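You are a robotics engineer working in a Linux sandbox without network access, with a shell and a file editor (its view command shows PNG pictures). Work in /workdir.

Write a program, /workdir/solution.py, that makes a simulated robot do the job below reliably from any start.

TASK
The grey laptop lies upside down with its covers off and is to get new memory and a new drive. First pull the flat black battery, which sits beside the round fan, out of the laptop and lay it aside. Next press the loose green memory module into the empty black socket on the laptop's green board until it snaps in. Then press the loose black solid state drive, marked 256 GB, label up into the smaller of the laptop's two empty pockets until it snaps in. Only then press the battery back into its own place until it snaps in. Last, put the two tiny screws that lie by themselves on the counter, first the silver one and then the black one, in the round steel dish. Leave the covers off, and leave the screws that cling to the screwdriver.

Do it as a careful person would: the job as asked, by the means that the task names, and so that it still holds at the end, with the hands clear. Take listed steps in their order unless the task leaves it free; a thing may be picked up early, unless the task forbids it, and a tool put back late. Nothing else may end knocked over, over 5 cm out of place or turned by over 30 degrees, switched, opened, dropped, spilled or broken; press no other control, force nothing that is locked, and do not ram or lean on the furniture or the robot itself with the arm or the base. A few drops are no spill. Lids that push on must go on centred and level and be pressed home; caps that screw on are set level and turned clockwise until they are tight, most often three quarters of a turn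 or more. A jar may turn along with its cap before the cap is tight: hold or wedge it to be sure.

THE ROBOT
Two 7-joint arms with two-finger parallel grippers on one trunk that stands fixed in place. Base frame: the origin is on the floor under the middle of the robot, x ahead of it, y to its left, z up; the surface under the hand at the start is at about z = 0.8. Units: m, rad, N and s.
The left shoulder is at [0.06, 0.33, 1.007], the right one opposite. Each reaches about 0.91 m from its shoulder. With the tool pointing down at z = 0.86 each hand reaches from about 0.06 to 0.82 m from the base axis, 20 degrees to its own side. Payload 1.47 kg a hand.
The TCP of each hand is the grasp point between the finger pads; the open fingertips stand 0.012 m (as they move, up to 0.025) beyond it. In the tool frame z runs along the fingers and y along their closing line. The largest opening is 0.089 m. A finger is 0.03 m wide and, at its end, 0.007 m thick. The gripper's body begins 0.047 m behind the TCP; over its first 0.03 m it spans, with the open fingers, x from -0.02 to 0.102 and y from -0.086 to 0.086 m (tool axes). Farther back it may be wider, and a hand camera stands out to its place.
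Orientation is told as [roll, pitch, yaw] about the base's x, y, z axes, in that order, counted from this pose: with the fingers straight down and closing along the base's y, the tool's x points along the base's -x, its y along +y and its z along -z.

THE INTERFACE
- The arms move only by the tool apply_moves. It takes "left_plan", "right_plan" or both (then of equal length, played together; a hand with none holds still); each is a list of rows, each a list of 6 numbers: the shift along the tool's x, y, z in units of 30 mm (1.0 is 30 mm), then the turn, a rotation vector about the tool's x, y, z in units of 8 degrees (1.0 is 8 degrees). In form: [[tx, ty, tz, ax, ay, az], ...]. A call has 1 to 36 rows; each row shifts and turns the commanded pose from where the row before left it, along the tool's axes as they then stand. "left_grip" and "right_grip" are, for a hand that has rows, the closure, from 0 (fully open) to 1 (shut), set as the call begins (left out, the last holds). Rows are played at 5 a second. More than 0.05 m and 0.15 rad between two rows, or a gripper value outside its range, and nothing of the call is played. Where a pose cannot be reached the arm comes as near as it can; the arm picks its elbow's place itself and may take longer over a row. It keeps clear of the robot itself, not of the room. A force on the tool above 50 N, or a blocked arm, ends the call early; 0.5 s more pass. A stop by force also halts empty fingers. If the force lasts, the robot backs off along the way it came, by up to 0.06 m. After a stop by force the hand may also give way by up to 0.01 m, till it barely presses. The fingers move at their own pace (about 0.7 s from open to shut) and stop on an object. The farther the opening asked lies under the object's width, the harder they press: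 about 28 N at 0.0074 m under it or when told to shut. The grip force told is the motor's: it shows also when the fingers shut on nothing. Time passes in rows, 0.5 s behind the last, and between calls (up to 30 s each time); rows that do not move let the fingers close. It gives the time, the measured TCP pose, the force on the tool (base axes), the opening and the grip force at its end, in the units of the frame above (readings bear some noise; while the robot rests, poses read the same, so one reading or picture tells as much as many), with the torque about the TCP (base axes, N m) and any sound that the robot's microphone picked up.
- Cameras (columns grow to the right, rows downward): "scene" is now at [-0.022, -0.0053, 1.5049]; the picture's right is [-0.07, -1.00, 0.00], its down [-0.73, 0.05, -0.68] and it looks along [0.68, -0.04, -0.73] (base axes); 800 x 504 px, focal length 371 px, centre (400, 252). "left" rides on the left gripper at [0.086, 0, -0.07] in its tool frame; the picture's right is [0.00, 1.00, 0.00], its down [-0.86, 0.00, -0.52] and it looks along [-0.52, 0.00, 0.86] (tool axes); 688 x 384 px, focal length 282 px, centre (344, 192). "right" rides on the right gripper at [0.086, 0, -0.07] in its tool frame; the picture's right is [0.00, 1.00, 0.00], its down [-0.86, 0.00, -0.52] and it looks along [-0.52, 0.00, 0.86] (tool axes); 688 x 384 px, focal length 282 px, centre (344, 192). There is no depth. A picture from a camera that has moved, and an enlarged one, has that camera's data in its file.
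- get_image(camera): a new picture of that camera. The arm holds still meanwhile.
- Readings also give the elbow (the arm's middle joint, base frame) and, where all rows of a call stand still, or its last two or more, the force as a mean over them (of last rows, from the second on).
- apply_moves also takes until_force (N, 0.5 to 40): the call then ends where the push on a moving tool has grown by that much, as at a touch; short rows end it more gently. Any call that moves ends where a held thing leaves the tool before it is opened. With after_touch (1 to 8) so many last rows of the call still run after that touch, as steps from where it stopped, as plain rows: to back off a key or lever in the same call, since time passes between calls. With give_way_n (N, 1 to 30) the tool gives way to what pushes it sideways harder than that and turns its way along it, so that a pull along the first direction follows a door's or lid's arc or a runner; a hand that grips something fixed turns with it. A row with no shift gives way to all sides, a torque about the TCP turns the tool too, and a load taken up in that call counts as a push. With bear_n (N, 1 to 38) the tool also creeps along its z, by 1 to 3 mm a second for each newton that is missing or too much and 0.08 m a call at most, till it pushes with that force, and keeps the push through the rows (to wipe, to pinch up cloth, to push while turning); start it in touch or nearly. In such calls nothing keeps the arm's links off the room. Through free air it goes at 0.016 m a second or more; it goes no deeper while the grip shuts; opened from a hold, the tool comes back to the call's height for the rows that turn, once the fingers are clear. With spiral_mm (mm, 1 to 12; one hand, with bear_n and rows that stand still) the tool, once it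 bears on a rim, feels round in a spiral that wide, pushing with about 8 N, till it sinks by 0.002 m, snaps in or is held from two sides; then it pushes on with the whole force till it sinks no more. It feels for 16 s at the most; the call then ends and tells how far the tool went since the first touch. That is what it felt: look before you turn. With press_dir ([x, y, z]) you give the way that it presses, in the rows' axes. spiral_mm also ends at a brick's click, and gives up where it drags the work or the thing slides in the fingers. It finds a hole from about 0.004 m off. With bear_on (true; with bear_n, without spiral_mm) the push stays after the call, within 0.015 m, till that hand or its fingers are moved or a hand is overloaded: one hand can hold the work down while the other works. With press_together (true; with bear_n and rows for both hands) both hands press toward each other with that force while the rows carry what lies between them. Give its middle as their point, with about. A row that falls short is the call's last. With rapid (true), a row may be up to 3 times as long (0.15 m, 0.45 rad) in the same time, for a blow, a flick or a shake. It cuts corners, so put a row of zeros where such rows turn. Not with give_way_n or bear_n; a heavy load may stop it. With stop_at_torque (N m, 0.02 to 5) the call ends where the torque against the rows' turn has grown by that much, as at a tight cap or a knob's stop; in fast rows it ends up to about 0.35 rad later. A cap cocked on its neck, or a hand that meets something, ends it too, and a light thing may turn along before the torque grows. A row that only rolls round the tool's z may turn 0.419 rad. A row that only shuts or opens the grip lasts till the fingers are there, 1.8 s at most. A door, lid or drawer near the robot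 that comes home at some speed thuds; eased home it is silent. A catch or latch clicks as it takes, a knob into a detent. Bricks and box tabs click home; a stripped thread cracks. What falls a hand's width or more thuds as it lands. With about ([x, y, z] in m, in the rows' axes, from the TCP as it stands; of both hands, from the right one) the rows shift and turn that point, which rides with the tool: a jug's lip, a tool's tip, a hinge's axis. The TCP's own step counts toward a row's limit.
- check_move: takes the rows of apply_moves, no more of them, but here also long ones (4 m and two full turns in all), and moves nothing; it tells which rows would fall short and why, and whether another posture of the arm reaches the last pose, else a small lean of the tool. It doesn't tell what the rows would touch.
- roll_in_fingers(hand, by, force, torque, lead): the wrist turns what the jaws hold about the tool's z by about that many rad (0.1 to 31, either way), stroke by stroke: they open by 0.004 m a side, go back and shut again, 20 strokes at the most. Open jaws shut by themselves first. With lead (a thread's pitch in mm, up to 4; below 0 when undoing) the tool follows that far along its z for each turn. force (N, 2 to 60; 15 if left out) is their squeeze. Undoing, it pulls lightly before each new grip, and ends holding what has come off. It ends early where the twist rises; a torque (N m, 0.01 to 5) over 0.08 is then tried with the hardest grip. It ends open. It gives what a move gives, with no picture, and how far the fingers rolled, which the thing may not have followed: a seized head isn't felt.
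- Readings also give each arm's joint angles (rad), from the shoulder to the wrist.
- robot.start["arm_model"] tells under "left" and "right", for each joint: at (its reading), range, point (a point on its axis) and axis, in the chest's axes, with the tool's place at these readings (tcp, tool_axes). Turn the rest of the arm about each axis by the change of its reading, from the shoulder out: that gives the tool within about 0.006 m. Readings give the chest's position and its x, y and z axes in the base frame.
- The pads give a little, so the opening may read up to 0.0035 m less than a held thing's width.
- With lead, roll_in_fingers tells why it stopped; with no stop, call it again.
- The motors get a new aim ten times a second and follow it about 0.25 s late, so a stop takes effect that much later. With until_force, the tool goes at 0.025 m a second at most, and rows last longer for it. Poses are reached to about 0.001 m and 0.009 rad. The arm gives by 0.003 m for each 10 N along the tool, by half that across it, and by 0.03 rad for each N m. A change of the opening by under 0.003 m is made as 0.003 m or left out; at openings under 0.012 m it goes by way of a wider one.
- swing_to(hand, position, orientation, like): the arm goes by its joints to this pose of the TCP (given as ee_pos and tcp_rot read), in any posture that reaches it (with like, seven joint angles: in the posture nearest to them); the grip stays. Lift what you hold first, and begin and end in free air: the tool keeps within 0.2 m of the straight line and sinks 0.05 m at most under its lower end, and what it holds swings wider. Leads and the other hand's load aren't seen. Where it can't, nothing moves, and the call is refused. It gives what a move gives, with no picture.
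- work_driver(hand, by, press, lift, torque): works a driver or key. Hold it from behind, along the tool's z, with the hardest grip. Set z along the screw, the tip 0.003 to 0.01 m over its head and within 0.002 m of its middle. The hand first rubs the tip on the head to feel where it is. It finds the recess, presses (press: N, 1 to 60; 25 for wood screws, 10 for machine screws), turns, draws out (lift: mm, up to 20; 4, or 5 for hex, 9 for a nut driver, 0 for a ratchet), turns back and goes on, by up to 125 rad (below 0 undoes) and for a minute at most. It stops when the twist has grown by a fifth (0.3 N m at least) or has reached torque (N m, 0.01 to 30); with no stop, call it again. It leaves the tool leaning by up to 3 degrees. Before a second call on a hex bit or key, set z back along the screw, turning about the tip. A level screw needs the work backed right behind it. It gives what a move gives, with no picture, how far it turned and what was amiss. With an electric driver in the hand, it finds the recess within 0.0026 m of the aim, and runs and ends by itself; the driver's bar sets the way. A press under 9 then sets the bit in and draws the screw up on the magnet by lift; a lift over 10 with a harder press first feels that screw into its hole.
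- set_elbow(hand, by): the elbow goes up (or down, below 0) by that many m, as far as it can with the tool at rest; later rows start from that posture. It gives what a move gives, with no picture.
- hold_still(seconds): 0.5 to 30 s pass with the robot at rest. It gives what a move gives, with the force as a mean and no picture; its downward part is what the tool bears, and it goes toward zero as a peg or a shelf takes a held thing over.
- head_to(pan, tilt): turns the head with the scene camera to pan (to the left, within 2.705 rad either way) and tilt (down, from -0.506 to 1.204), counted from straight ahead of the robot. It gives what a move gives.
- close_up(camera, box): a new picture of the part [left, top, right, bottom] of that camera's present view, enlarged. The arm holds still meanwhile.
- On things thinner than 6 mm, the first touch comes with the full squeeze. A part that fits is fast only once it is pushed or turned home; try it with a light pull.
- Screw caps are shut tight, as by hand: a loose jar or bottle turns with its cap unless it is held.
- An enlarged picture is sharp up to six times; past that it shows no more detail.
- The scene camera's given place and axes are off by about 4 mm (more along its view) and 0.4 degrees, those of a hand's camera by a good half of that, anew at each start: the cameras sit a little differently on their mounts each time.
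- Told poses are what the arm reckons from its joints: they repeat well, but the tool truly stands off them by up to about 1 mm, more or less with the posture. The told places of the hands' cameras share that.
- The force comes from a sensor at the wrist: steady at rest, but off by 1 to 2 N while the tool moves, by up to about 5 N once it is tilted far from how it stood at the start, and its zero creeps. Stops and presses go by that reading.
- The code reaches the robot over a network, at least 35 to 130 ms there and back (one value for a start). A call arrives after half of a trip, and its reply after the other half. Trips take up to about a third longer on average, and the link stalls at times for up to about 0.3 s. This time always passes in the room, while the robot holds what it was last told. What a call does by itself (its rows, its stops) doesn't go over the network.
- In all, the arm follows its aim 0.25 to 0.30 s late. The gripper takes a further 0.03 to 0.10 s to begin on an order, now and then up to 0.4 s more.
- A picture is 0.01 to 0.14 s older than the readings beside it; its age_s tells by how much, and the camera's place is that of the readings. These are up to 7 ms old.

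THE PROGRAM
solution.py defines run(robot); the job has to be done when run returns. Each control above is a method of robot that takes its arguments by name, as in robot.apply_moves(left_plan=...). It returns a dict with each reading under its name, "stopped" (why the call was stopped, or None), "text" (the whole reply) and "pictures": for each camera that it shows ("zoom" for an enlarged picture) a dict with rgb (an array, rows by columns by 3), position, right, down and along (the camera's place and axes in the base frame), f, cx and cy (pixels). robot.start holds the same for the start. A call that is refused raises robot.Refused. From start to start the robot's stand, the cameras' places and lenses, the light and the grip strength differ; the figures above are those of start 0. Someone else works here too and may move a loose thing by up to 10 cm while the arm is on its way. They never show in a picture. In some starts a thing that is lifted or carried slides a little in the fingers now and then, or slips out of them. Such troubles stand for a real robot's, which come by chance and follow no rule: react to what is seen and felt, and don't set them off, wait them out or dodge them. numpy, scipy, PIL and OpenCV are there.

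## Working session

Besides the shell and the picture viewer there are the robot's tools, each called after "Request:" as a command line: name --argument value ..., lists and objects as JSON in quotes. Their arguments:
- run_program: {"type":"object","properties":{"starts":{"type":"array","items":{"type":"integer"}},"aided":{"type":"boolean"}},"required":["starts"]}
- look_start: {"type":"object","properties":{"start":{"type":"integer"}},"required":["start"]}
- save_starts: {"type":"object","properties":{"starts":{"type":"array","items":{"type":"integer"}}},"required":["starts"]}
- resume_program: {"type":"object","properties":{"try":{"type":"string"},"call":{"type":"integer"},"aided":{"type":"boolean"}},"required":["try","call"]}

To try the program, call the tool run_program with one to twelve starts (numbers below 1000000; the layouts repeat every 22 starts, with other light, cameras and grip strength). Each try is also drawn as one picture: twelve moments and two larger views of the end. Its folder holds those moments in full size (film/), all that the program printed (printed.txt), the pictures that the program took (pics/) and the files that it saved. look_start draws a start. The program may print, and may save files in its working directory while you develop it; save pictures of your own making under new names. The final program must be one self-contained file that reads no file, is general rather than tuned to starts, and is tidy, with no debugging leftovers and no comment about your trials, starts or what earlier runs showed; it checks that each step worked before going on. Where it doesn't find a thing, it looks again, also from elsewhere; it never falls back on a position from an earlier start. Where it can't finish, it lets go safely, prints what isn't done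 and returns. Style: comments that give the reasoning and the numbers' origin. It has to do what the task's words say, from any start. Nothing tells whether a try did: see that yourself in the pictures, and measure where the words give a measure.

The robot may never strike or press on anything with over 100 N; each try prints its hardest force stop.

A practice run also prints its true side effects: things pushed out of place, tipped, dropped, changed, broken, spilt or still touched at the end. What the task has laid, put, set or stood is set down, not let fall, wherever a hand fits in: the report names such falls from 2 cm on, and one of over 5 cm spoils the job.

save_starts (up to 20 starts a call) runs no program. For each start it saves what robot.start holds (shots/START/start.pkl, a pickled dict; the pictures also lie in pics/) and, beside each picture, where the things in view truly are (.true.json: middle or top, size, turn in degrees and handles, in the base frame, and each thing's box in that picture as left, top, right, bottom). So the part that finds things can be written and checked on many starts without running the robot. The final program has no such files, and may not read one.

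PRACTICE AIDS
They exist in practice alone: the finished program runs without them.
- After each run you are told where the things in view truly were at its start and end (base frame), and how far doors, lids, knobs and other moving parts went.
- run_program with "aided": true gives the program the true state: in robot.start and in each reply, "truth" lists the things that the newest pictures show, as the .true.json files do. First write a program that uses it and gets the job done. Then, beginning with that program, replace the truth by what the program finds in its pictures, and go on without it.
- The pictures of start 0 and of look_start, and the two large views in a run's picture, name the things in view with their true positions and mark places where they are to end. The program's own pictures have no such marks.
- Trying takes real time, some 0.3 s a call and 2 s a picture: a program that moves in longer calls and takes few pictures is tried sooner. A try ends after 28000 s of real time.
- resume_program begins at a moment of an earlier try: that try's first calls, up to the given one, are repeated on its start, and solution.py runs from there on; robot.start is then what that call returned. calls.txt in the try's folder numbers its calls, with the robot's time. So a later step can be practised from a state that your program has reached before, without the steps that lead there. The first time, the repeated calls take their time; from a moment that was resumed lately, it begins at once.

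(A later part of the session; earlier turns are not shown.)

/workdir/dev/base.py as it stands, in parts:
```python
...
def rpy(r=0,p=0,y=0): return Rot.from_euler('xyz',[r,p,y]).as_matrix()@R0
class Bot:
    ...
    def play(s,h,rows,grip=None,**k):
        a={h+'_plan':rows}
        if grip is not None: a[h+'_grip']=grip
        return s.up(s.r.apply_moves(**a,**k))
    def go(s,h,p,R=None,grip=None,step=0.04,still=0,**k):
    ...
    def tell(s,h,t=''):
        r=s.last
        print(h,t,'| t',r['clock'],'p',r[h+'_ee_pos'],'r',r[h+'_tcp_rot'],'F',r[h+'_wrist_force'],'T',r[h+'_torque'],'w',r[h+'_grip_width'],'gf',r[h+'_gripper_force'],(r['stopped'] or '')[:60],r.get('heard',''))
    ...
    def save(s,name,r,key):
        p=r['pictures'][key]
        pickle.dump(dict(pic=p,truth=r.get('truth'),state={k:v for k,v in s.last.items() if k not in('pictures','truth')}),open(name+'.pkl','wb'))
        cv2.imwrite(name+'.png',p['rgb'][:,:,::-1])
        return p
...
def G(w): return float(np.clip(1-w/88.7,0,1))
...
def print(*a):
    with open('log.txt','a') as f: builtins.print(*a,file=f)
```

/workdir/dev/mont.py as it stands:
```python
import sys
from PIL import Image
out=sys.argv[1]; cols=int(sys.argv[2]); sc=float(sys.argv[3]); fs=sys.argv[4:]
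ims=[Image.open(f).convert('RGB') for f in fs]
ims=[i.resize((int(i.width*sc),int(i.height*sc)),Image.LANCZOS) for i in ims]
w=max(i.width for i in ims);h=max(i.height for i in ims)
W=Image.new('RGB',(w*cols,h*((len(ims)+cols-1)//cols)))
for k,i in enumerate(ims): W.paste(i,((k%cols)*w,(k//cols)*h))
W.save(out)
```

```bash
cd /workdir/runs; for s in 1 2 3 4 5 6 7 8 9 10 11 12; do grep " grip " 008_start$s/log.txt | sed -E 's/.* p \[([^]]*)\].* w (\S+) gf (\S+).*/[\1] \2;/' | tr '\n' ' '; echo; done; sed -E 's/ T \[[^]]*\]//; s/ r \[[^]]*\]//' 008_start4/log.txt | grep -v SEEN | sed -n 5,14p | cut -c1-170; grep -A3 -B1 "left the tool" 008_start7/log.txt | cut -c1-220; ls -l --time-style=full-iso 008_start*/log.txt | awk '{print $7}' | cut -c1-8 | sort | tr '\n' ' '
```

```text
[0.5564, -0.011, 0.8387] 0.0559; [0.4945, -0.2512, 0.822] 0.0676; [0.5399, 0.34, 0.8231] 0.0697; [0.5394, -0.4204, 0.8275] 0.0559; [0.4824, 0.2284, 0.8248] 0.0021; [0.6213, -0.2394, 0.8295] 0.0044; 
[0.5562, -0.0615, 0.8375] 0.056; [0.4953, -0.3022, 0.8219] 0.0675; [0.5399, 0.2886, 0.8228] 0.0701; [0.5405, -0.4722, 0.8275] 0.056; [0.4844, 0.1785, 0.8253] 0.0019; [0.6207, -0.2898, 0.8275] 0.0045; 
[0.5068, -0.0111, 0.8376] 0.056; [0.4456, -0.2511, 0.8218] 0.0677; [0.4896, 0.3401, 0.8223] 0.0696; [0.4921, -0.4207, 0.8282] 0.056; [0.4338, 0.2281, 0.8256] 0.002; [0.5726, -0.2392, 0.8278] 0.0044; 
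[0.5565, -0.0112, 0.8382] 0.0561; [0.4965, -0.2525, 0.8219] 0.0676; [0.5402, 0.3405, 0.8231] 0.0698; [0.5591, -0.0126, 0.838] 0.0561; [0.4799, 0.226, 0.8254] 0.0019; [0.621, -0.2415, 0.8295] 0.0043; 
[0.556, -0.061, 0.8376] 0.0561; [0.4953, -0.3021, 0.822] 0.0676; [0.54, 0.2909, 0.8227] 0.0698; [0.5437, -0.4714, 0.8278] 0.0561; [0.4822, 0.1772, 0.8256] 0.0019; [0.6201, -0.2906, 0.8299] 0.0043; 
[0.5069, -0.011, 0.8381] 0.0559; [0.4455, -0.2521, 0.8217] 0.0676; [0.4898, 0.3396, 0.8225] 0.0695; [0.4942, -0.424, 0.8279] 0.0562; [0.4311, 0.2279, 0.8246] 0.0019; [0.5703, -0.2402, 0.8271] 0.0046; 
[0.5566, -0.0109, 0.8376] 0.056; [0.4957, -0.2522, 0.8215] 0.0677; [0.5405, 0.3395, 0.8234] 0.0696; [0.5431, -0.4241, 0.8291] 0.056; [0.4806, 0.2273, 0.8403] 0.0; [0.6197, -0.2413, 0.827] 0.0044; 
[0.5563, -0.0616, 0.8385] 0.056; [0.4952, -0.3015, 0.8218] 0.0676; [0.5406, 0.2903, 0.8219] 0.07; [0.5422, -0.4696, 0.8268] 0.056; [0.4803, 0.178, 0.8246] 0.002; [0.6193, -0.2896, 0.8272] 0.0043; 
[0.5061, -0.0117, 0.8383] 0.056; [0.4443, -0.2514, 0.8222] 0.0676; [0.4898, 0.3396, 0.8219] 0.0696; [0.489, -0.4195, 0.8272] 0.056; [0.4311, 0.2294, 0.8258] 0.002; [0.5697, -0.2393, 0.8279] 0.0044; 
[0.5562, -0.0112, 0.8376] 0.0562; [0.4959, -0.2514, 0.8219] 0.0677; [0.54, 0.3412, 0.822] 0.0695; [0.5443, -0.4221, 0.8285] 0.0562; [0.4821, 0.2286, 0.8256] 0.0022; [0.6235, -0.2385, 0.8274] 0.0043; 
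[0.5564, -0.0611, 0.8374] 0.056; [0.4955, -0.3024, 0.822] 0.0676; [0.5397, 0.2907, 0.8218] 0.0696; [0.5433, -0.472, 0.8251] 0.056; [0.4818, 0.1778, 0.8256] 0.002; [0.6186, -0.2908, 0.8275] 0.0044; 
[0.5063, -0.0112, 0.8382] 0.0562; [0.4452, -0.252, 0.8222] 0.0675; [0.4897, 0.3399, 0.8223] 0.0694; [0.492, -0.4219, 0.8277] 0.0562; [0.4321, 0.2286, 0.8258] 0.002; [0.5703, -0.2402, 0.8274] 0.0043; 
right grip | t 9.2 p [0.5565, -0.0112, 0.8382] F [-0.1, -0.1, 0.1] w 0.0561 gf 28.0  
   INHAND laptop battery [-0.5 -1.4 47.3] -86.0 0
right go [ 0.556  -0.011   0.8653] | t 11.1 p [0.5565, -0.0113, 0.8653] F [0.4, 0.2, -0.4] w 0.0353 gf 3.4 stopped in row 6 (right hand): the held thing left the tool; po
right go [ 0.5432 -0.4213  0.865 ] | t 13.9 p [0.5449, -0.4219, 0.8663] F [-0.2, 0.0, 0.0] w 0.0 gf 22.7  
right go [ 0.5432 -0.4213  0.835 ] | t 14.7 p [0.5448, -0.4225, 0.8367] F [-0.1, 0.1, 0.1] w 0.0 gf 21.8  
right go [ 0.5432 -0.4213  0.8268] | t 16.7 p [0.5448, -0.4227, 0.8268] F [-0.1, 0.0, 0.8] w 0.0 gf 22.3 stopped in row 7 (right hand): the force on the tool changed 
right go [ 0.5432 -0.4213  0.89  ] | t 19.3 p [0.5442, -0.4215, 0.8893] F [-0.6, 0.1, -0.3] w 0.0663 gf 0.1  
right go [ 0.495 -0.252  0.89 ] | t 22.3 p [0.4967, -0.2527, 0.8896] F [-0.1, -0.2, -0.1] w 0.0763 gf 0.1  
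right go [ 0.495  -0.252   0.8318] | t 23.4 p [0.4962, -0.2526, 0.8313] F [-0.3, -0.1, 0.2] w 0.0763 gf 0.0  
right go [ 0.495  -0.252   0.8218] | t 25.1 p [0.4962, -0.2527, 0.8211] F [-0.2, -0.1, 0.1] w 0.0763 gf 0.1  
   INHAND solid state drive [-48.7 -22.6  49.8] -89.0 12
left go [0.4576 0.1802 0.865 ] | t 56.7 p [0.4578, 0.1801, 0.8656] r [-0.007, 0.0, 1.627] F [0.0, 0.1, 0.1] T [-0.03, 0.01, 0.0] w 0.0 gf 14.6 stopped in row 5 (left hand): the held thing left the tool;  
   INHAND solid state drive [-102.3  -59.    24.4] -89.0 12
   INHAND solid state drive [-114.5  -65.7   21.3] -89.0 12
left go [0.4232 0.1135 0.8342] | t 66.8 p [0.4195, 0.1141, 0.8371] r [-0.007, 0.002, 1.625] F [0.0, -0.2, 2.7] T [-0.05, -0.03, -0.01] w 0.0 gf 15.2 stopped in row 8 (left hand): the force on the tool changed  
00:45:22 00:46:25 00:46:35 00:46:37 00:46:41 00:47:17 00:47:28 00:47:30 00:47:31 00:47:57 00:48:26 00:48:43 
```

```bash
cd /workdir
cat dev/base.py > solution.py; cat >> solution.py <<'EOF'
def run(robot):
    b=Bot(robot);h='right';R=rpy(0,0,-1.0)
    def tr(tag):
        print('   ',tag,[(t['name'][:12],t['centre'],t.get('tilt'),t.get('top_z')) for t in b.last['truth'] if t['name'] in('laptop screw','anti-slip mat','cross-head screwdriver')])
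    def zoom(n): 
        r=robot.close_up(camera=h,box=[286,215,401,279]);b.save(n,r,'zoom');b.last['truth']=r['truth'];tr(n)
    b.go('left',[0.35,0.5,0.95],rpy(0,0,1.0))
    def pick(P,back,n):
        b.go(h,[*P,0.85],R,grip=G(16));b.go(h,[*P,0.832],R);zoom(n+'a')
        b.go(h,[*P,0.82],R,step=0.0004,until_force=2);tr('touch')
        b.go(h,b.cmd[h][0]+[0,0,back],R);zoom(n+'b')
        b.play(h,[Z]*2,grip=1);b.tell(h,'grip');tr('grip')
        b.go(h,b.cmd[h][0]+[0,0,0.008],R,step=0.002);zoom(n+'c')
    P=[0.62,-0.24]
    pick(P,0.0012,'s')
    for k,back in enumerate([0.0012,0.0008,0.0016,0.0005,0.0]):
        b.go(h,b.cmd[h][0]+[0,0,0.004],rpy(0,0.3,-1.0));b.play(h,[Z]*3,grip=G(30));b.go(h,b.cmd[h][0]+[0,0,0.02],R,still=5)
        r=robot.close_up(camera=h,box=[229,150,459,278]);b.save(f'd{k}',r,'zoom')
        c=[t for t in r['truth'] if t['name']=='laptop screw'];print(c)
        if c: P=c[0]['centre'][:2]
        pick(P,back,f'l{k}')
    b.play(h,[Z]*3,grip=G(30))
EOF
```

```text
(no output)
```

Request:
run_program --starts '[1]' --aided true

```text
start 1: the program ran to its end; ended at 86 s after 76 calls; force stops 0; side effects: none; picture: runs/009_start1/film.png
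truly, at the start (base frame, m): laptop middle [0.504, 0.027, 0.816], turned -85.0 degrees; steel parts dish middle [0.74, -0.07, 0.822], turned -90.0 degrees; solid state drive middle [0.54, 0.34, 0.803], turned -90.0 degrees; cross-head screwdriver middle [0.421, -0.277, 0.81], turned -91.0 degrees; eight gigabyte memory module middle [0.492, -0.252, 0.804], turned -99.0 degrees; laptop lid middle [0.503, 0.027, 0.805], turned to -0.0 degrees (shut 0.0, open 135.0); cooling fan middle [0.563, -0.102, 0.818], turned to -0.0 degrees (shut 0.0, open 360.0); laptop battery middle [0.555, -0.011, 0.818], turned -85.0 degrees; swivel cap middle [0.419, -0.397, 0.81], turned to 0.0 degrees (shut 0.0, open 360.0)
truly, at the end (base frame, m): laptop middle [0.504, 0.027, 0.816], turned -85.0 degrees; steel parts dish middle [0.74, -0.07, 0.822], turned -90.0 degrees; laptop screw middle [0.6, -0.211, 0.806], turned -177.0 degrees; rear right corner screw middle [0.624, -0.128, 0.822], turned -18.0 degrees; cooling fan middle [0.563, -0.102, 0.818], turned to -0.0 degrees (shut 0.0, open 360.0); eight gigabyte memory module middle [0.492, -0.252, 0.804], turned -99.0 degrees; laptop battery middle [0.555, -0.011, 0.818], turned -85.0 degrees; cooling pad box middle [0.65, -0.27, 0.645], turned -91.0 degrees; cross-head screwdriver middle [0.421, -0.277, 0.81], turned -91.0 degrees; laptop lid middle [0.503, 0.027, 0.805], turned to -0.0 degrees (shut 0.0, open 135.0); swivel cap middle [0.419, -0.397, 0.81], turned to 0.0 degrees (shut 0.0, open 360.0); anti-slip mat middle [0.557, -0.489, 0.801], its own corners [[0.417, 0.073, 0.801], [0.399, -1.047, 0.801], [0.697, -1.051, 0.801], [0.715, 0.069, 0.801]], 100% lying open; solid state drive middle [0.54, 0.34, 0.803],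 turned -90.0 degrees; adapter box middle [0.748, 0.055, 0.655], turned -92.0 degrees; mouse box middle [0.64, -0.51, 0.635], turned -89.0 degrees; disc tray middle [1.03, -0.256, 0.805], slid to 0.0 (shut 0.0, open 0.115)
truly, parts that move: laptop lid turns from 0 (shut) to 135 (open) degrees: -0 at the start, -0 to -0 on the way, -0 at the end; cooling fan turns from 0 (shut) to 360 (open) degrees: -0 at the start, -0 to -0 on the way, -0 at the end; swivel cap turns from 0 (shut) to 360 (open) degrees: 0 at the start, 0 to 0 on the way, 0 at the end; disc tray slides from 0 (shut) to 115 (open) mm: 0 at the start, 0 to 0 on the way, 0 at the end
```

```bash
cd /workdir/runs/009_start1; sed -E 's/ T \[[^]]*\]//; s/ r \[[^]]*\]//; s/\| t [0-9.]+//; s/stopped in row.*the force on the t[a-z]*/STOP/; s/, None//g' log.txt | grep -v "0.85 *\]\|0.832\]\| w 0.0[23]" | cut -c1-150; python3 ../../dev/mont.py /workdir/pics/a.png 4 0.55 s[abc].png d0.png l0[abc].png d1.png l1[abc].png d2.png
```

```text
left go [0.35 0.5  0.95]  p [0.3495, 0.5001, 0.9496] F [-0.1, 0.0, 0.0] w 0.0889 gf 0.0  
    sa [('laptop screw', [0.62, -0.24, 0.803], 0), ('cross-head s', [0.421, -0.277, 0.81], 2), ('anti-slip ma', [0.557, -0.489, 0.801], 0.801)]
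right go [ 0.62  -0.24   0.828]  p [0.6198, -0.2396, 0.828] F [0.1, 0.3, 0.4] w 0.0156 gf 0.2 STOP change 
    touch [('laptop screw', [0.62, -0.24, 0.803], 0), ('cross-head s', [0.421, -0.277, 0.81], 2), ('anti-slip ma', [0.557, -0.489, 0.801], 0.801)]
right go [ 0.62   -0.24    0.8292]  p [0.6197, -0.2395, 0.8288] F [0.1, 0.4, -0.2] w 0.0156 gf 0.1  
    sb [('laptop screw', [0.62, -0.24, 0.803], 0), ('cross-head s', [0.421, -0.277, 0.81], 2), ('anti-slip ma', [0.557, -0.489, 0.801], 0.801)]
right grip  p [0.6198, -0.2395, 0.8289] F [0.0, 0.3, -0.3] w 0.0044 gf 26.1  
    grip [('laptop screw', [0.62, -0.24, 0.803], 0), ('cross-head s', [0.421, -0.277, 0.81], 2), ('anti-slip ma', [0.557, -0.489, 0.801], 0.801)]
right go [ 0.62   -0.24    0.8372]  p [0.6196, -0.2396, 0.8367] F [-0.2, 0.3, 0.0] w 0.0044 gf 26.8  
    sc [('laptop screw', [0.62, -0.24, 0.811], 0), ('cross-head s', [0.421, -0.277, 0.81], 2), ('anti-slip ma', [0.557, -0.489, 0.801], 0.801)]
right go [ 0.62   -0.24    0.8412]  p [0.6201, -0.2396, 0.8417] F [0.0, 0.1, -0.4] w 0.0044 gf 25.5  
[{'name': 'laptop screw', 'centre': [0.616, -0.236, 0.806], 'size': [0.005, 0.004, 0.007], 'yaw': -89.0, 'tilt': 9, 'foot_top_z': [0.802, 0.809]}]
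    l0a [('laptop screw', [0.616, -0.236, 0.806], 9), ('cross-head s', [0.421, -0.277, 0.81], 2), ('anti-slip ma', [0.557, -0.489, 0.801], 0.801)]
right go [ 0.616  -0.236   0.8278]  p [0.6159, -0.235, 0.8278] F [0.0, 0.2, 0.7] w 0.0161 gf 0.1 STOP change 
    touch [('laptop screw', [0.617, -0.236, 0.806], 9), ('cross-head s', [0.421, -0.277, 0.81], 2), ('anti-slip ma', [0.557, -0.489, 0.801], 0.801)]
right go [ 0.616 -0.236  0.829]  p [0.6157, -0.2362, 0.8289] F [0.1, 0.3, 0.1] w 0.0161 gf 0.0  
    l0b [('laptop screw', [0.616, -0.236, 0.806], 9), ('cross-head s', [0.421, -0.277, 0.81], 2), ('anti-slip ma', [0.557, -0.489, 0.801], 0.801)]
right grip  p [0.616, -0.2351, 0.8288] F [-0.4, 0.2, 0.1] w 0.0044 gf 25.8  
    grip [('laptop screw', [0.617, -0.236, 0.806], 8), ('cross-head s', [0.421, -0.277, 0.81], 2), ('anti-slip ma', [0.557, -0.489, 0.801], 0.801)]
right go [ 0.616 -0.236  0.837]  p [0.6156, -0.2352, 0.8374] F [0.0, 0.2, -0.2] w 0.0044 gf 25.9  
    l0c [('laptop screw', [0.616, -0.236, 0.814], 8), ('cross-head s', [0.421, -0.277, 0.81], 2), ('anti-slip ma', [0.557, -0.489, 0.801], 0.801)]
right go [ 0.616 -0.236  0.841]  p [0.6151, -0.2359, 0.8407] F [0.4, 0.4, -0.3] w 0.0044 gf 25.8  
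[{'name': 'laptop screw', 'centre': [0.612, -0.23, 0.806], 'size': [0.005, 0.004, 0.007], 'yaw': -103.0, 'tilt': 7, 'foot_top_z': [0.802, 0.809]}]
    l1a [('laptop screw', [0.612, -0.23, 0.806], 7), ('cross-head s', [0.421, -0.277, 0.81], 2), ('anti-slip ma', [0.557, -0.489, 0.801], 0.801)]
right go [ 0.612  -0.23    0.8278]  p [0.6119, -0.2295, 0.8278] F [0.2, 0.1, 0.9] w 0.0161 gf 0.0 STOP change 
    touch [('laptop screw', [0.612, -0.23, 0.806], 7), ('cross-head s', [0.421, -0.277, 0.81], 2), ('anti-slip ma', [0.557, -0.489, 0.801], 0.801)]
right go [ 0.612  -0.23    0.8286]  p [0.6117, -0.2297, 0.8288] F [0.0, 0.1, -0.1] w 0.0161 gf 0.0  
    l1b [('laptop screw', [0.612, -0.23, 0.806], 6), ('cross-head s', [0.421, -0.277, 0.81], 2), ('anti-slip ma', [0.557, -0.489, 0.801], 0.801)]
right grip  p [0.6117, -0.2296, 0.8288] F [0.1, 0.2, -0.2] w 0.0044 gf 25.7  
    grip [('laptop screw', [0.612, -0.23, 0.806], 7), ('cross-head s', [0.421, -0.277, 0.81], 2), ('anti-slip ma', [0.557, -0.489, 0.801], 0.801)]
right go [ 0.612  -0.23    0.8366]  p [0.6117, -0.2296, 0.8364] F [0.1, 0.1, -0.1] w 0.0044 gf 25.8  
    l1c [('laptop screw', [0.612, -0.23, 0.814], 7), ('cross-head s', [0.421, -0.277, 0.81], 2), ('anti-slip ma', [0.557, -0.489, 0.801], 0.801)]
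right go [ 0.612  -0.23    0.8406]  p [0.6121, -0.2295, 0.8408] F [0.2, 0.2, -0.1] w 0.0044 gf 25.6  
[{'name': 'laptop screw', 'centre': [0.608, -0.223, 0.806], 'size': [0.005, 0.004, 0.007], 'yaw': -151.0, 'tilt': 2, 'foot_top_z': [0.802, 0.809]}]
    l2a [('laptop screw', [0.608, -0.223, 0.806], 2), ('cross-head s', [0.421, -0.277, 0.81], 2), ('anti-slip ma', [0.557, -0.489, 0.801], 0.801)]
right go [ 0.608  -0.223   0.8277]  p [0.6079, -0.2222, 0.8277] F [0.1, 0.7, 0.7] w 0.0161 gf 0.1 STOP change 
    touch [('laptop screw', [0.608, -0.223, 0.806], 2), ('cross-head s', [0.421, -0.277, 0.81], 2), ('anti-slip ma', [0.557, -0.489, 0.801], 0.801)]
right go [ 0.608  -0.223   0.8293]  p [0.608, -0.2222, 0.8289] F [0.1, 0.2, 0.0] w 0.0161 gf 0.0  
    l2b [('laptop screw', [0.608, -0.223, 0.806], 2), ('cross-head s', [0.421, -0.277, 0.81], 2), ('anti-slip ma', [0.557, -0.489, 0.801], 0.801)]
right grip  p [0.6081, -0.2222, 0.8289] F [0.0, 0.2, 0.0] w 0.0044 gf 25.9  
    grip [('laptop screw', [0.608, -0.223, 0.806], 9), ('cross-head s', [0.421, -0.277, 0.81], 2), ('anti-slip ma', [0.557, -0.489, 0.801], 0.801)]
right go [ 0.608  -0.223   0.8373]  p [0.608, -0.2221, 0.8378] F [0.2, 0.0, -0.2] w 0.0044 gf 25.7  
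    l2c [('laptop screw', [0.608, -0.223, 0.815], 9), ('cross-head s', [0.421, -0.277, 0.81], 2), ('anti-slip ma', [0.557, -0.489, 0.801], 0.801)]
right go [ 0.608  -0.223   0.8413]  p [0.6078, -0.2228, 0.841] F [0.1, -0.1, -0.2] w 0.0044 gf 26.2  
[{'name': 'laptop screw', 'centre': [0.604, -0.218, 0.806], 'size': [0.005, 0.004, 0.007], 'yaw': -176.0, 'tilt': 7, 'foot_top_z': [0.802, 0.809]}]
    l3a [('laptop screw', [0.604, -0.218, 0.806], 7), ('cross-head s', [0.421, -0.277, 0.81], 2), ('anti-slip ma', [0.557, -0.489, 0.801], 0.801)]
right go [ 0.604  -0.218   0.8278]  p [0.6033, -0.2175, 0.8278] F [0.0, 0.5, 0.7] w 0.0161 gf 0.1 STOP change 
    touch [('laptop screw', [0.604, -0.218, 0.806], 7), ('cross-head s', [0.421, -0.277, 0.81], 2), ('anti-slip ma', [0.557, -0.489, 0.801], 0.801)]
right go [ 0.604  -0.218   0.8283]  p [0.6033, -0.2175, 0.8278] F [0.0, 0.5, 0.5] w 0.0161 gf 0.1  
    l3b [('laptop screw', [0.604, -0.218, 0.806], 7), ('cross-head s', [0.421, -0.277, 0.81], 2), ('anti-slip ma', [0.557, -0.489, 0.801], 0.801)]
right grip  p [0.6033, -0.2175, 0.8278] F [0.0, 0.6, -0.1] w 0.0039 gf 25.2  
    grip [('laptop screw', [0.604, -0.218, 0.806], 7), ('cross-head s', [0.421, -0.277, 0.81], 2), ('anti-slip ma', [0.557, -0.489, 0.801], 0.801)]
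right go [ 0.604  -0.218   0.8363]  p [0.6034, -0.2176, 0.836] F [-0.2, 0.3, -0.3] w 0.0039 gf 25.7  
    l3c [('laptop screw', [0.604, -0.218, 0.814], 7), ('cross-head s', [0.421, -0.277, 0.81], 2), ('anti-slip ma', [0.557, -0.489, 0.801], 0.801)]
right go [ 0.604  -0.218   0.8403]  p [0.6039, -0.2176, 0.8409] F [-0.3, 0.5, -0.2] w 0.0039 gf 26.1  
[{'name': 'laptop screw', 'centre': [0.6, -0.212, 0.806], 'size': [0.005, 0.004, 0.007], 'yaw': -177.0, 'tilt': 10, 'foot_top_z': [0.802, 0.81]}]
    l4a [('laptop screw', [0.6, -0.212, 0.806], 10), ('cross-head s', [0.421, -0.277, 0.81], 2), ('anti-slip ma', [0.557, -0.489, 0.801], 0.801)]
right go [ 0.6    -0.212   0.8277]  p [0.6, -0.2116, 0.8277] F [-0.3, 0.2, 0.5] w 0.0161 gf 0.1 STOP change 
    touch [('laptop screw', [0.6, -0.212, 0.806], 10), ('cross-head s', [0.421, -0.277, 0.81], 2), ('anti-slip ma', [0.557, -0.489, 0.801], 0.801)]
right go [ 0.6    -0.212   0.8277]  p [0.6, -0.2116, 0.8277] F [-0.4, 0.2, 0.5] w 0.0161 gf 0.1  
    l4b [('laptop screw', [0.6, -0.212, 0.806], 10), ('cross-head s', [0.421, -0.277, 0.81], 2), ('anti-slip ma', [0.557, -0.489, 0.801], 0.801)]
right grip  p [0.6, -0.2116, 0.8277] F [-0.2, 0.2, -0.2] w 0.0039 gf 25.7  
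    grip [('laptop screw', [0.6, -0.211, 0.806], 1), ('cross-head s', [0.421, -0.277, 0.81], 2), ('anti-slip ma', [0.557, -0.489, 0.801], 0.801)]
right go [ 0.6    -0.212   0.8357]  p [0.5996, -0.2114, 0.8357] F [-0.3, 0.0, -0.7] w 0.0039 gf 25.6  
    l4c [('laptop screw', [0.6, -0.211, 0.813], 1), ('cross-head s', [0.421, -0.277, 0.81], 2), ('anti-slip ma', [0.557, -0.489, 0.801], 0.801)]
```

View /workdir/pics/a.png

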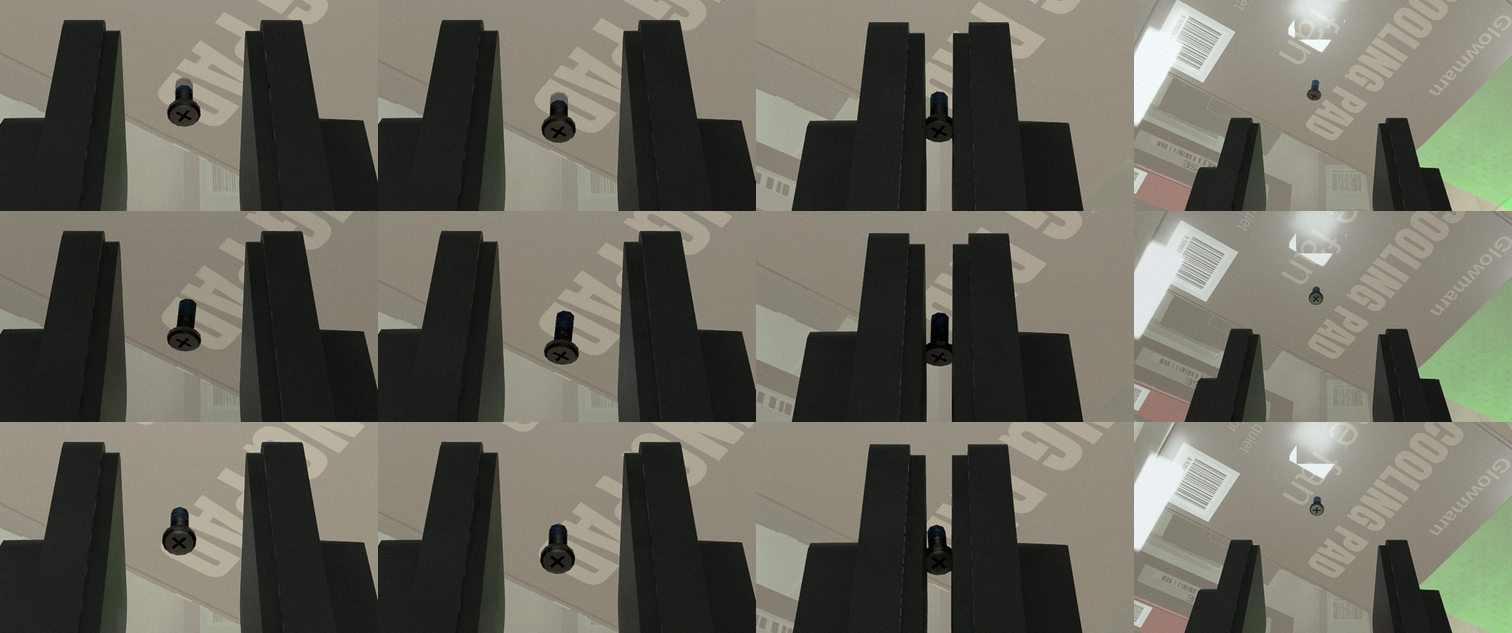

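```bash
cd /workdir && ls dev runs shots && cat dev/base.py dev/geo.py dev/cal.py
```

```text
dev:
base.py
cal.py
fix0.npy
geo.py
mont.py
t1.py

runs:
003_start0
004_start0
005_start0
006_start0
007_start0
008_start1
008_start10
008_start11
008_start12
008_start2
008_start3
008_start4
008_start5
008_start6
008_start7
008_start8
008_start9
009_start1

shots:
0
1
10
11
12
13
14
15
16
17
18
19
2
20
21
3
4
5
6
7
8
9
import numpy as np, cv2, pickle
from scipy.spatial.transform import Rotation as Rot
R0=np.diag([-1.,1.,-1.])
def rpy(r=0,p=0,y=0): return Rot.from_euler('xyz',[r,p,y]).as_matrix()@R0
class Bot:
    def __init__(s,robot):
        s.r=robot; s.last=robot.start; s.n=0; s.cmd={h:s.pose(h) for h in('left','right')}
    def up(s,r):
        if 'left_ee_pos' in r: s.last=r
        return r
    def pose(s,h):
        return np.array(s.last[h+'_ee_pos']), rpy(*s.last[h+'_tcp_rot'])
    def rows(s,p0,Ra,p1,Rb,step=0.04,turn=0.12,n=None):
        rv=Rot.from_matrix(Ra.T@Rb).as_rotvec()
        if n is None: n=int(max(1,np.ceil(np.linalg.norm(p1-p0)/step),np.ceil(np.linalg.norm(rv)/turn)))
        out=[];R=Ra
        for i in range(n):
            out.append(list(map(float,np.r_[R.T@(p1-p0)/n/0.03, np.degrees(rv/n)/8])))
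            R=R@Rot.from_rotvec(rv/n).as_matrix()
        return out
    def play(s,h,rows,grip=None,**k):
        a={h+'_plan':rows}
        if grip is not None: a[h+'_grip']=grip
        return s.up(s.r.apply_moves(**a,**k))
    def go(s,h,p,R=None,grip=None,step=0.04,still=0,**k):
        p0,Ra=s.cmd[h]
        if R is None: R=Ra
        rows=s.rows(p0,Ra,np.array(p,float),R,step)+[[0.]*6]*still
        for i in range(0,len(rows),36):
            r=s.play(h,rows[i:i+36],grip,**k)
            if r['stopped']: break
        p=np.array(p,float)
        if r['stopped']:
            d=p-p0; p=p0+d*((s.pose(h)[0]-p0)@d)/(d@d)
        s.cmd[h]=(p,R)
        s.tell(h,'go '+str(np.round(p,4)))
        return r
    def tell(s,h,t=''):
        r=s.last
        print(h,t,'| t',r['clock'],'p',r[h+'_ee_pos'],'r',r[h+'_tcp_rot'],'F',r[h+'_wrist_force'],'T',r[h+'_torque'],'w',r[h+'_grip_width'],'gf',r[h+'_gripper_force'],(r['stopped'] or '')[:60],r.get('heard',''))
    def true(s,*n): print('   TRUE',[(t['name'][:18],np.round((np.array(t['centre'])-LC)@LR*1000,1).tolist(),t.get('yaw'),t.get('tilt')) for t in s.r.get_image(camera=n[0])['truth'] if any(k in t['name'] for k in n[1:]) or t['name']=='laptop'])
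    def save(s,name,r,key):
        p=r['pictures'][key]
        pickle.dump(dict(pic=p,truth=r.get('truth'),state={k:v for k,v in s.last.items() if k not in('pictures','truth')}),open(name+'.pkl','wb'))
        cv2.imwrite(name+'.png',p['rgb'][:,:,::-1])
        return p
    def pic(s,c,name): return s.save(name,s.r.get_image(camera=c),c)
    def zoom(s,c,box,name): return s.save(name,s.r.close_up(camera=c,box=box),'zoom')
CAM=np.array([0.086,0,-0.07])
def cam_over(p,h,yaw=0):
    R=rpy(0,0.5443,yaw)
    return np.array([p[0],p[1],p[2]+h])-R@CAM,R
def cam_at(p,d,pitch,yaw):
    R=rpy(0,pitch,yaw); along=R@np.array([-0.5177,0,0.8556])
    return np.array(p)-d*along-R@CAM,R
def box_at(pic,p,zoom):
    d=np.array(p)-pic['position']; z=d@pic['along']
    u=pic['cx']+pic['f']*(d@pic['right'])/z; v=pic['cy']+pic['f']*(d@pic['down'])/z
    H,W=pic['rgb'].shape[:2]; w,h=W/zoom/2,H/zoom/2
    u=np.clip(u,w,W-w);v=np.clip(v,h,H-h)
    return [int(u-w),int(v-h),int(u+w),int(v+h)]
LY=np.radians(5);LC=np.array([0.454,0.027,0]);LR=Rot.from_euler('z',LY).as_matrix()
def L(x,y,z): return LC+LR@np.array([x/1000,y/1000,z])
def ext(w): return np.interp(w,[0,6.1,12.9,26.9,40.1,52.7,61.9,70.7,79.9,88.7],[24.6,25.1,25.4,25.3,24.3,22.6,20.8,18.5,15.9,12.1])/1000
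def G(w): return float(np.clip(1-w/88.7,0,1))
Z=[0.]*6
import builtins
def print(*a):
    with open('log.txt','a') as f: builtins.print(*a,file=f)
import sys,glob,pickle,numpy as np,cv2
sys.path.insert(0,'/workdir/dev')
from base import *
from scipy.optimize import least_squares
np.set_printoptions(precision=4,suppress=True,linewidth=160)
class V:
    def __init__(s,f,fix=np.zeros(6)):
        d=pickle.load(open(f,'rb'));p=d['pic'];s.d=d
        s.rgb=p['rgb'];s.p0=np.array(p['position']);A=np.c_[p['right'],p['down'],p['along']];s.A0=Rot.from_matrix(A).as_matrix()
        s.f=p['f'];s.c=np.array([p['cx'],p['cy']])-0.5;s.fix(fix)
    def fix(s,x):
        s.p=s.p0+s.A0@x[:3];s.A=s.A0@Rot.from_rotvec(x[3:6]).as_matrix()
    def proj(s,P):
        q=(np.asarray(P)-s.p)@s.A;return s.c+s.f*q[...,:2]/q[...,2:]
    def ray(s,uv):
        uv=np.asarray(uv,float);return np.concatenate([(uv-s.c)/s.f,np.ones(uv.shape[:-1]+(1,))],-1)@s.A.T
    def plane(s,uv,z):
        r=s.ray(uv);return s.p+r*((z-s.p[2])/r[...,2:])
    def ortho(s,c,yaw,size,res):
        # image right = -y (robot's right), image down = -x
        w,h=int(size[0]/res),int(size[1]/res)
        ex=np.array([np.sin(yaw),-np.cos(yaw),0]);ey=np.array([-np.cos(yaw),-np.sin(yaw),0])
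        u,v=np.meshgrid((np.arange(w)-(w-1)/2)*res,(np.arange(h)-(h-1)/2)*res)
        P=np.array(c)+u[...,None]*ex+v[...,None]*ey
        m=s.proj(P).astype(np.float32)
        return cv2.remap(s.rgb,m[...,0],m[...,1],cv2.INTER_CUBIC),P,m
def tri(vs,uvs):
    A=np.zeros((3,3));b=np.zeros(3)
    for v,uv in zip(vs,uvs):
        r=v.ray(uv);r/=np.linalg.norm(r);M=np.eye(3)-np.outer(r,r);A+=M;b+=M@v.p
    return np.linalg.solve(A,b)
from geo import *
vs=[V(f'/workdir/runs/004_start0/v{k:02d}z.pkl') for k in list(range(7))+[7,12]]+[V(f'/workdir/runs/004_start0/v{k:02d}.pkl') for k in [7,9,10,11,12]]
sift=cv2.SIFT_create(contrastThreshold=0.02)
F=[]
for v in vs:
    o,P,m=v.ortho([0.42,-0.04,0.816],0,(0.2,0.14),0.0003)
    g=cv2.cvtColor(o,cv2.COLOR_RGB2GRAY)
    k,d=sift.detectAndCompute(g,None)
    pt=np.array([a.pt for a in k],np.float32)-0.25
    uv=cv2.remap(m,pt[:,0:1],pt[:,1:2],cv2.INTER_LINEAR)[:,0]
    F.append((pt,uv,d))
M=[]
for i in range(len(vs)):
    for j in range(i):
        mm=cv2.BFMatcher().knnMatch(F[i][2],F[j][2],k=2)
        g=np.array([(a.queryIdx,a.trainIdx) for a,b in mm if a.distance<0.75*b.distance])
        if len(g): g=g[np.linalg.norm(F[i][0][g[:,0]]-F[j][0][g[:,1]],axis=1)<60]
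        if len(g)<25: continue
        H,inl=cv2.findHomography(F[i][0][g[:,0]],F[j][0][g[:,1]],cv2.RANSAC,0.8)
        g=g[inl[:,0]>0];M.append((i,j,F[i][1][g[:,0]],F[j][1][g[:,1]]))
def res(x,use):
    for v in vs: v.fix(x)
    return np.concatenate([((vs[i].plane(a,x[6])-vs[j].plane(b,x[6]))[:,:2]/np.sqrt(len(a))).ravel() for i,j,a,b in M if i in use and j in use]+[x[:3]/3*0.3,x[3:6]/4*0.3])*1000
for use in [range(14),[0,1,3,6,7,8,9,10],[1,3,4,9,10,11,12,13]]:
    r=least_squares(res,np.r_[np.zeros(6),0.816],args=(use,),x_scale=0.001)
    n=len(use)*(len(use)-1)/2
    print(list(use),r.x*1000,'rms',np.sqrt((r.fun**2).sum()/n),'before',np.sqrt((res(np.r_[np.zeros(6),0.816],use)**2).sum()/n))
r=least_squares(res,np.r_[np.zeros(6),0.816],args=(range(14),),x_scale=0.001);x=r.x;res(x,[0,1])
np.save('fix0.npy',x)
for i,j,a,b in M:
    if j==0:
        d=(vs[i].plane(a,x[6])-vs[j].plane(b,x[6]))[:,:2]*1000;print(i,j,len(a),d.mean(0),d.std(0))
```

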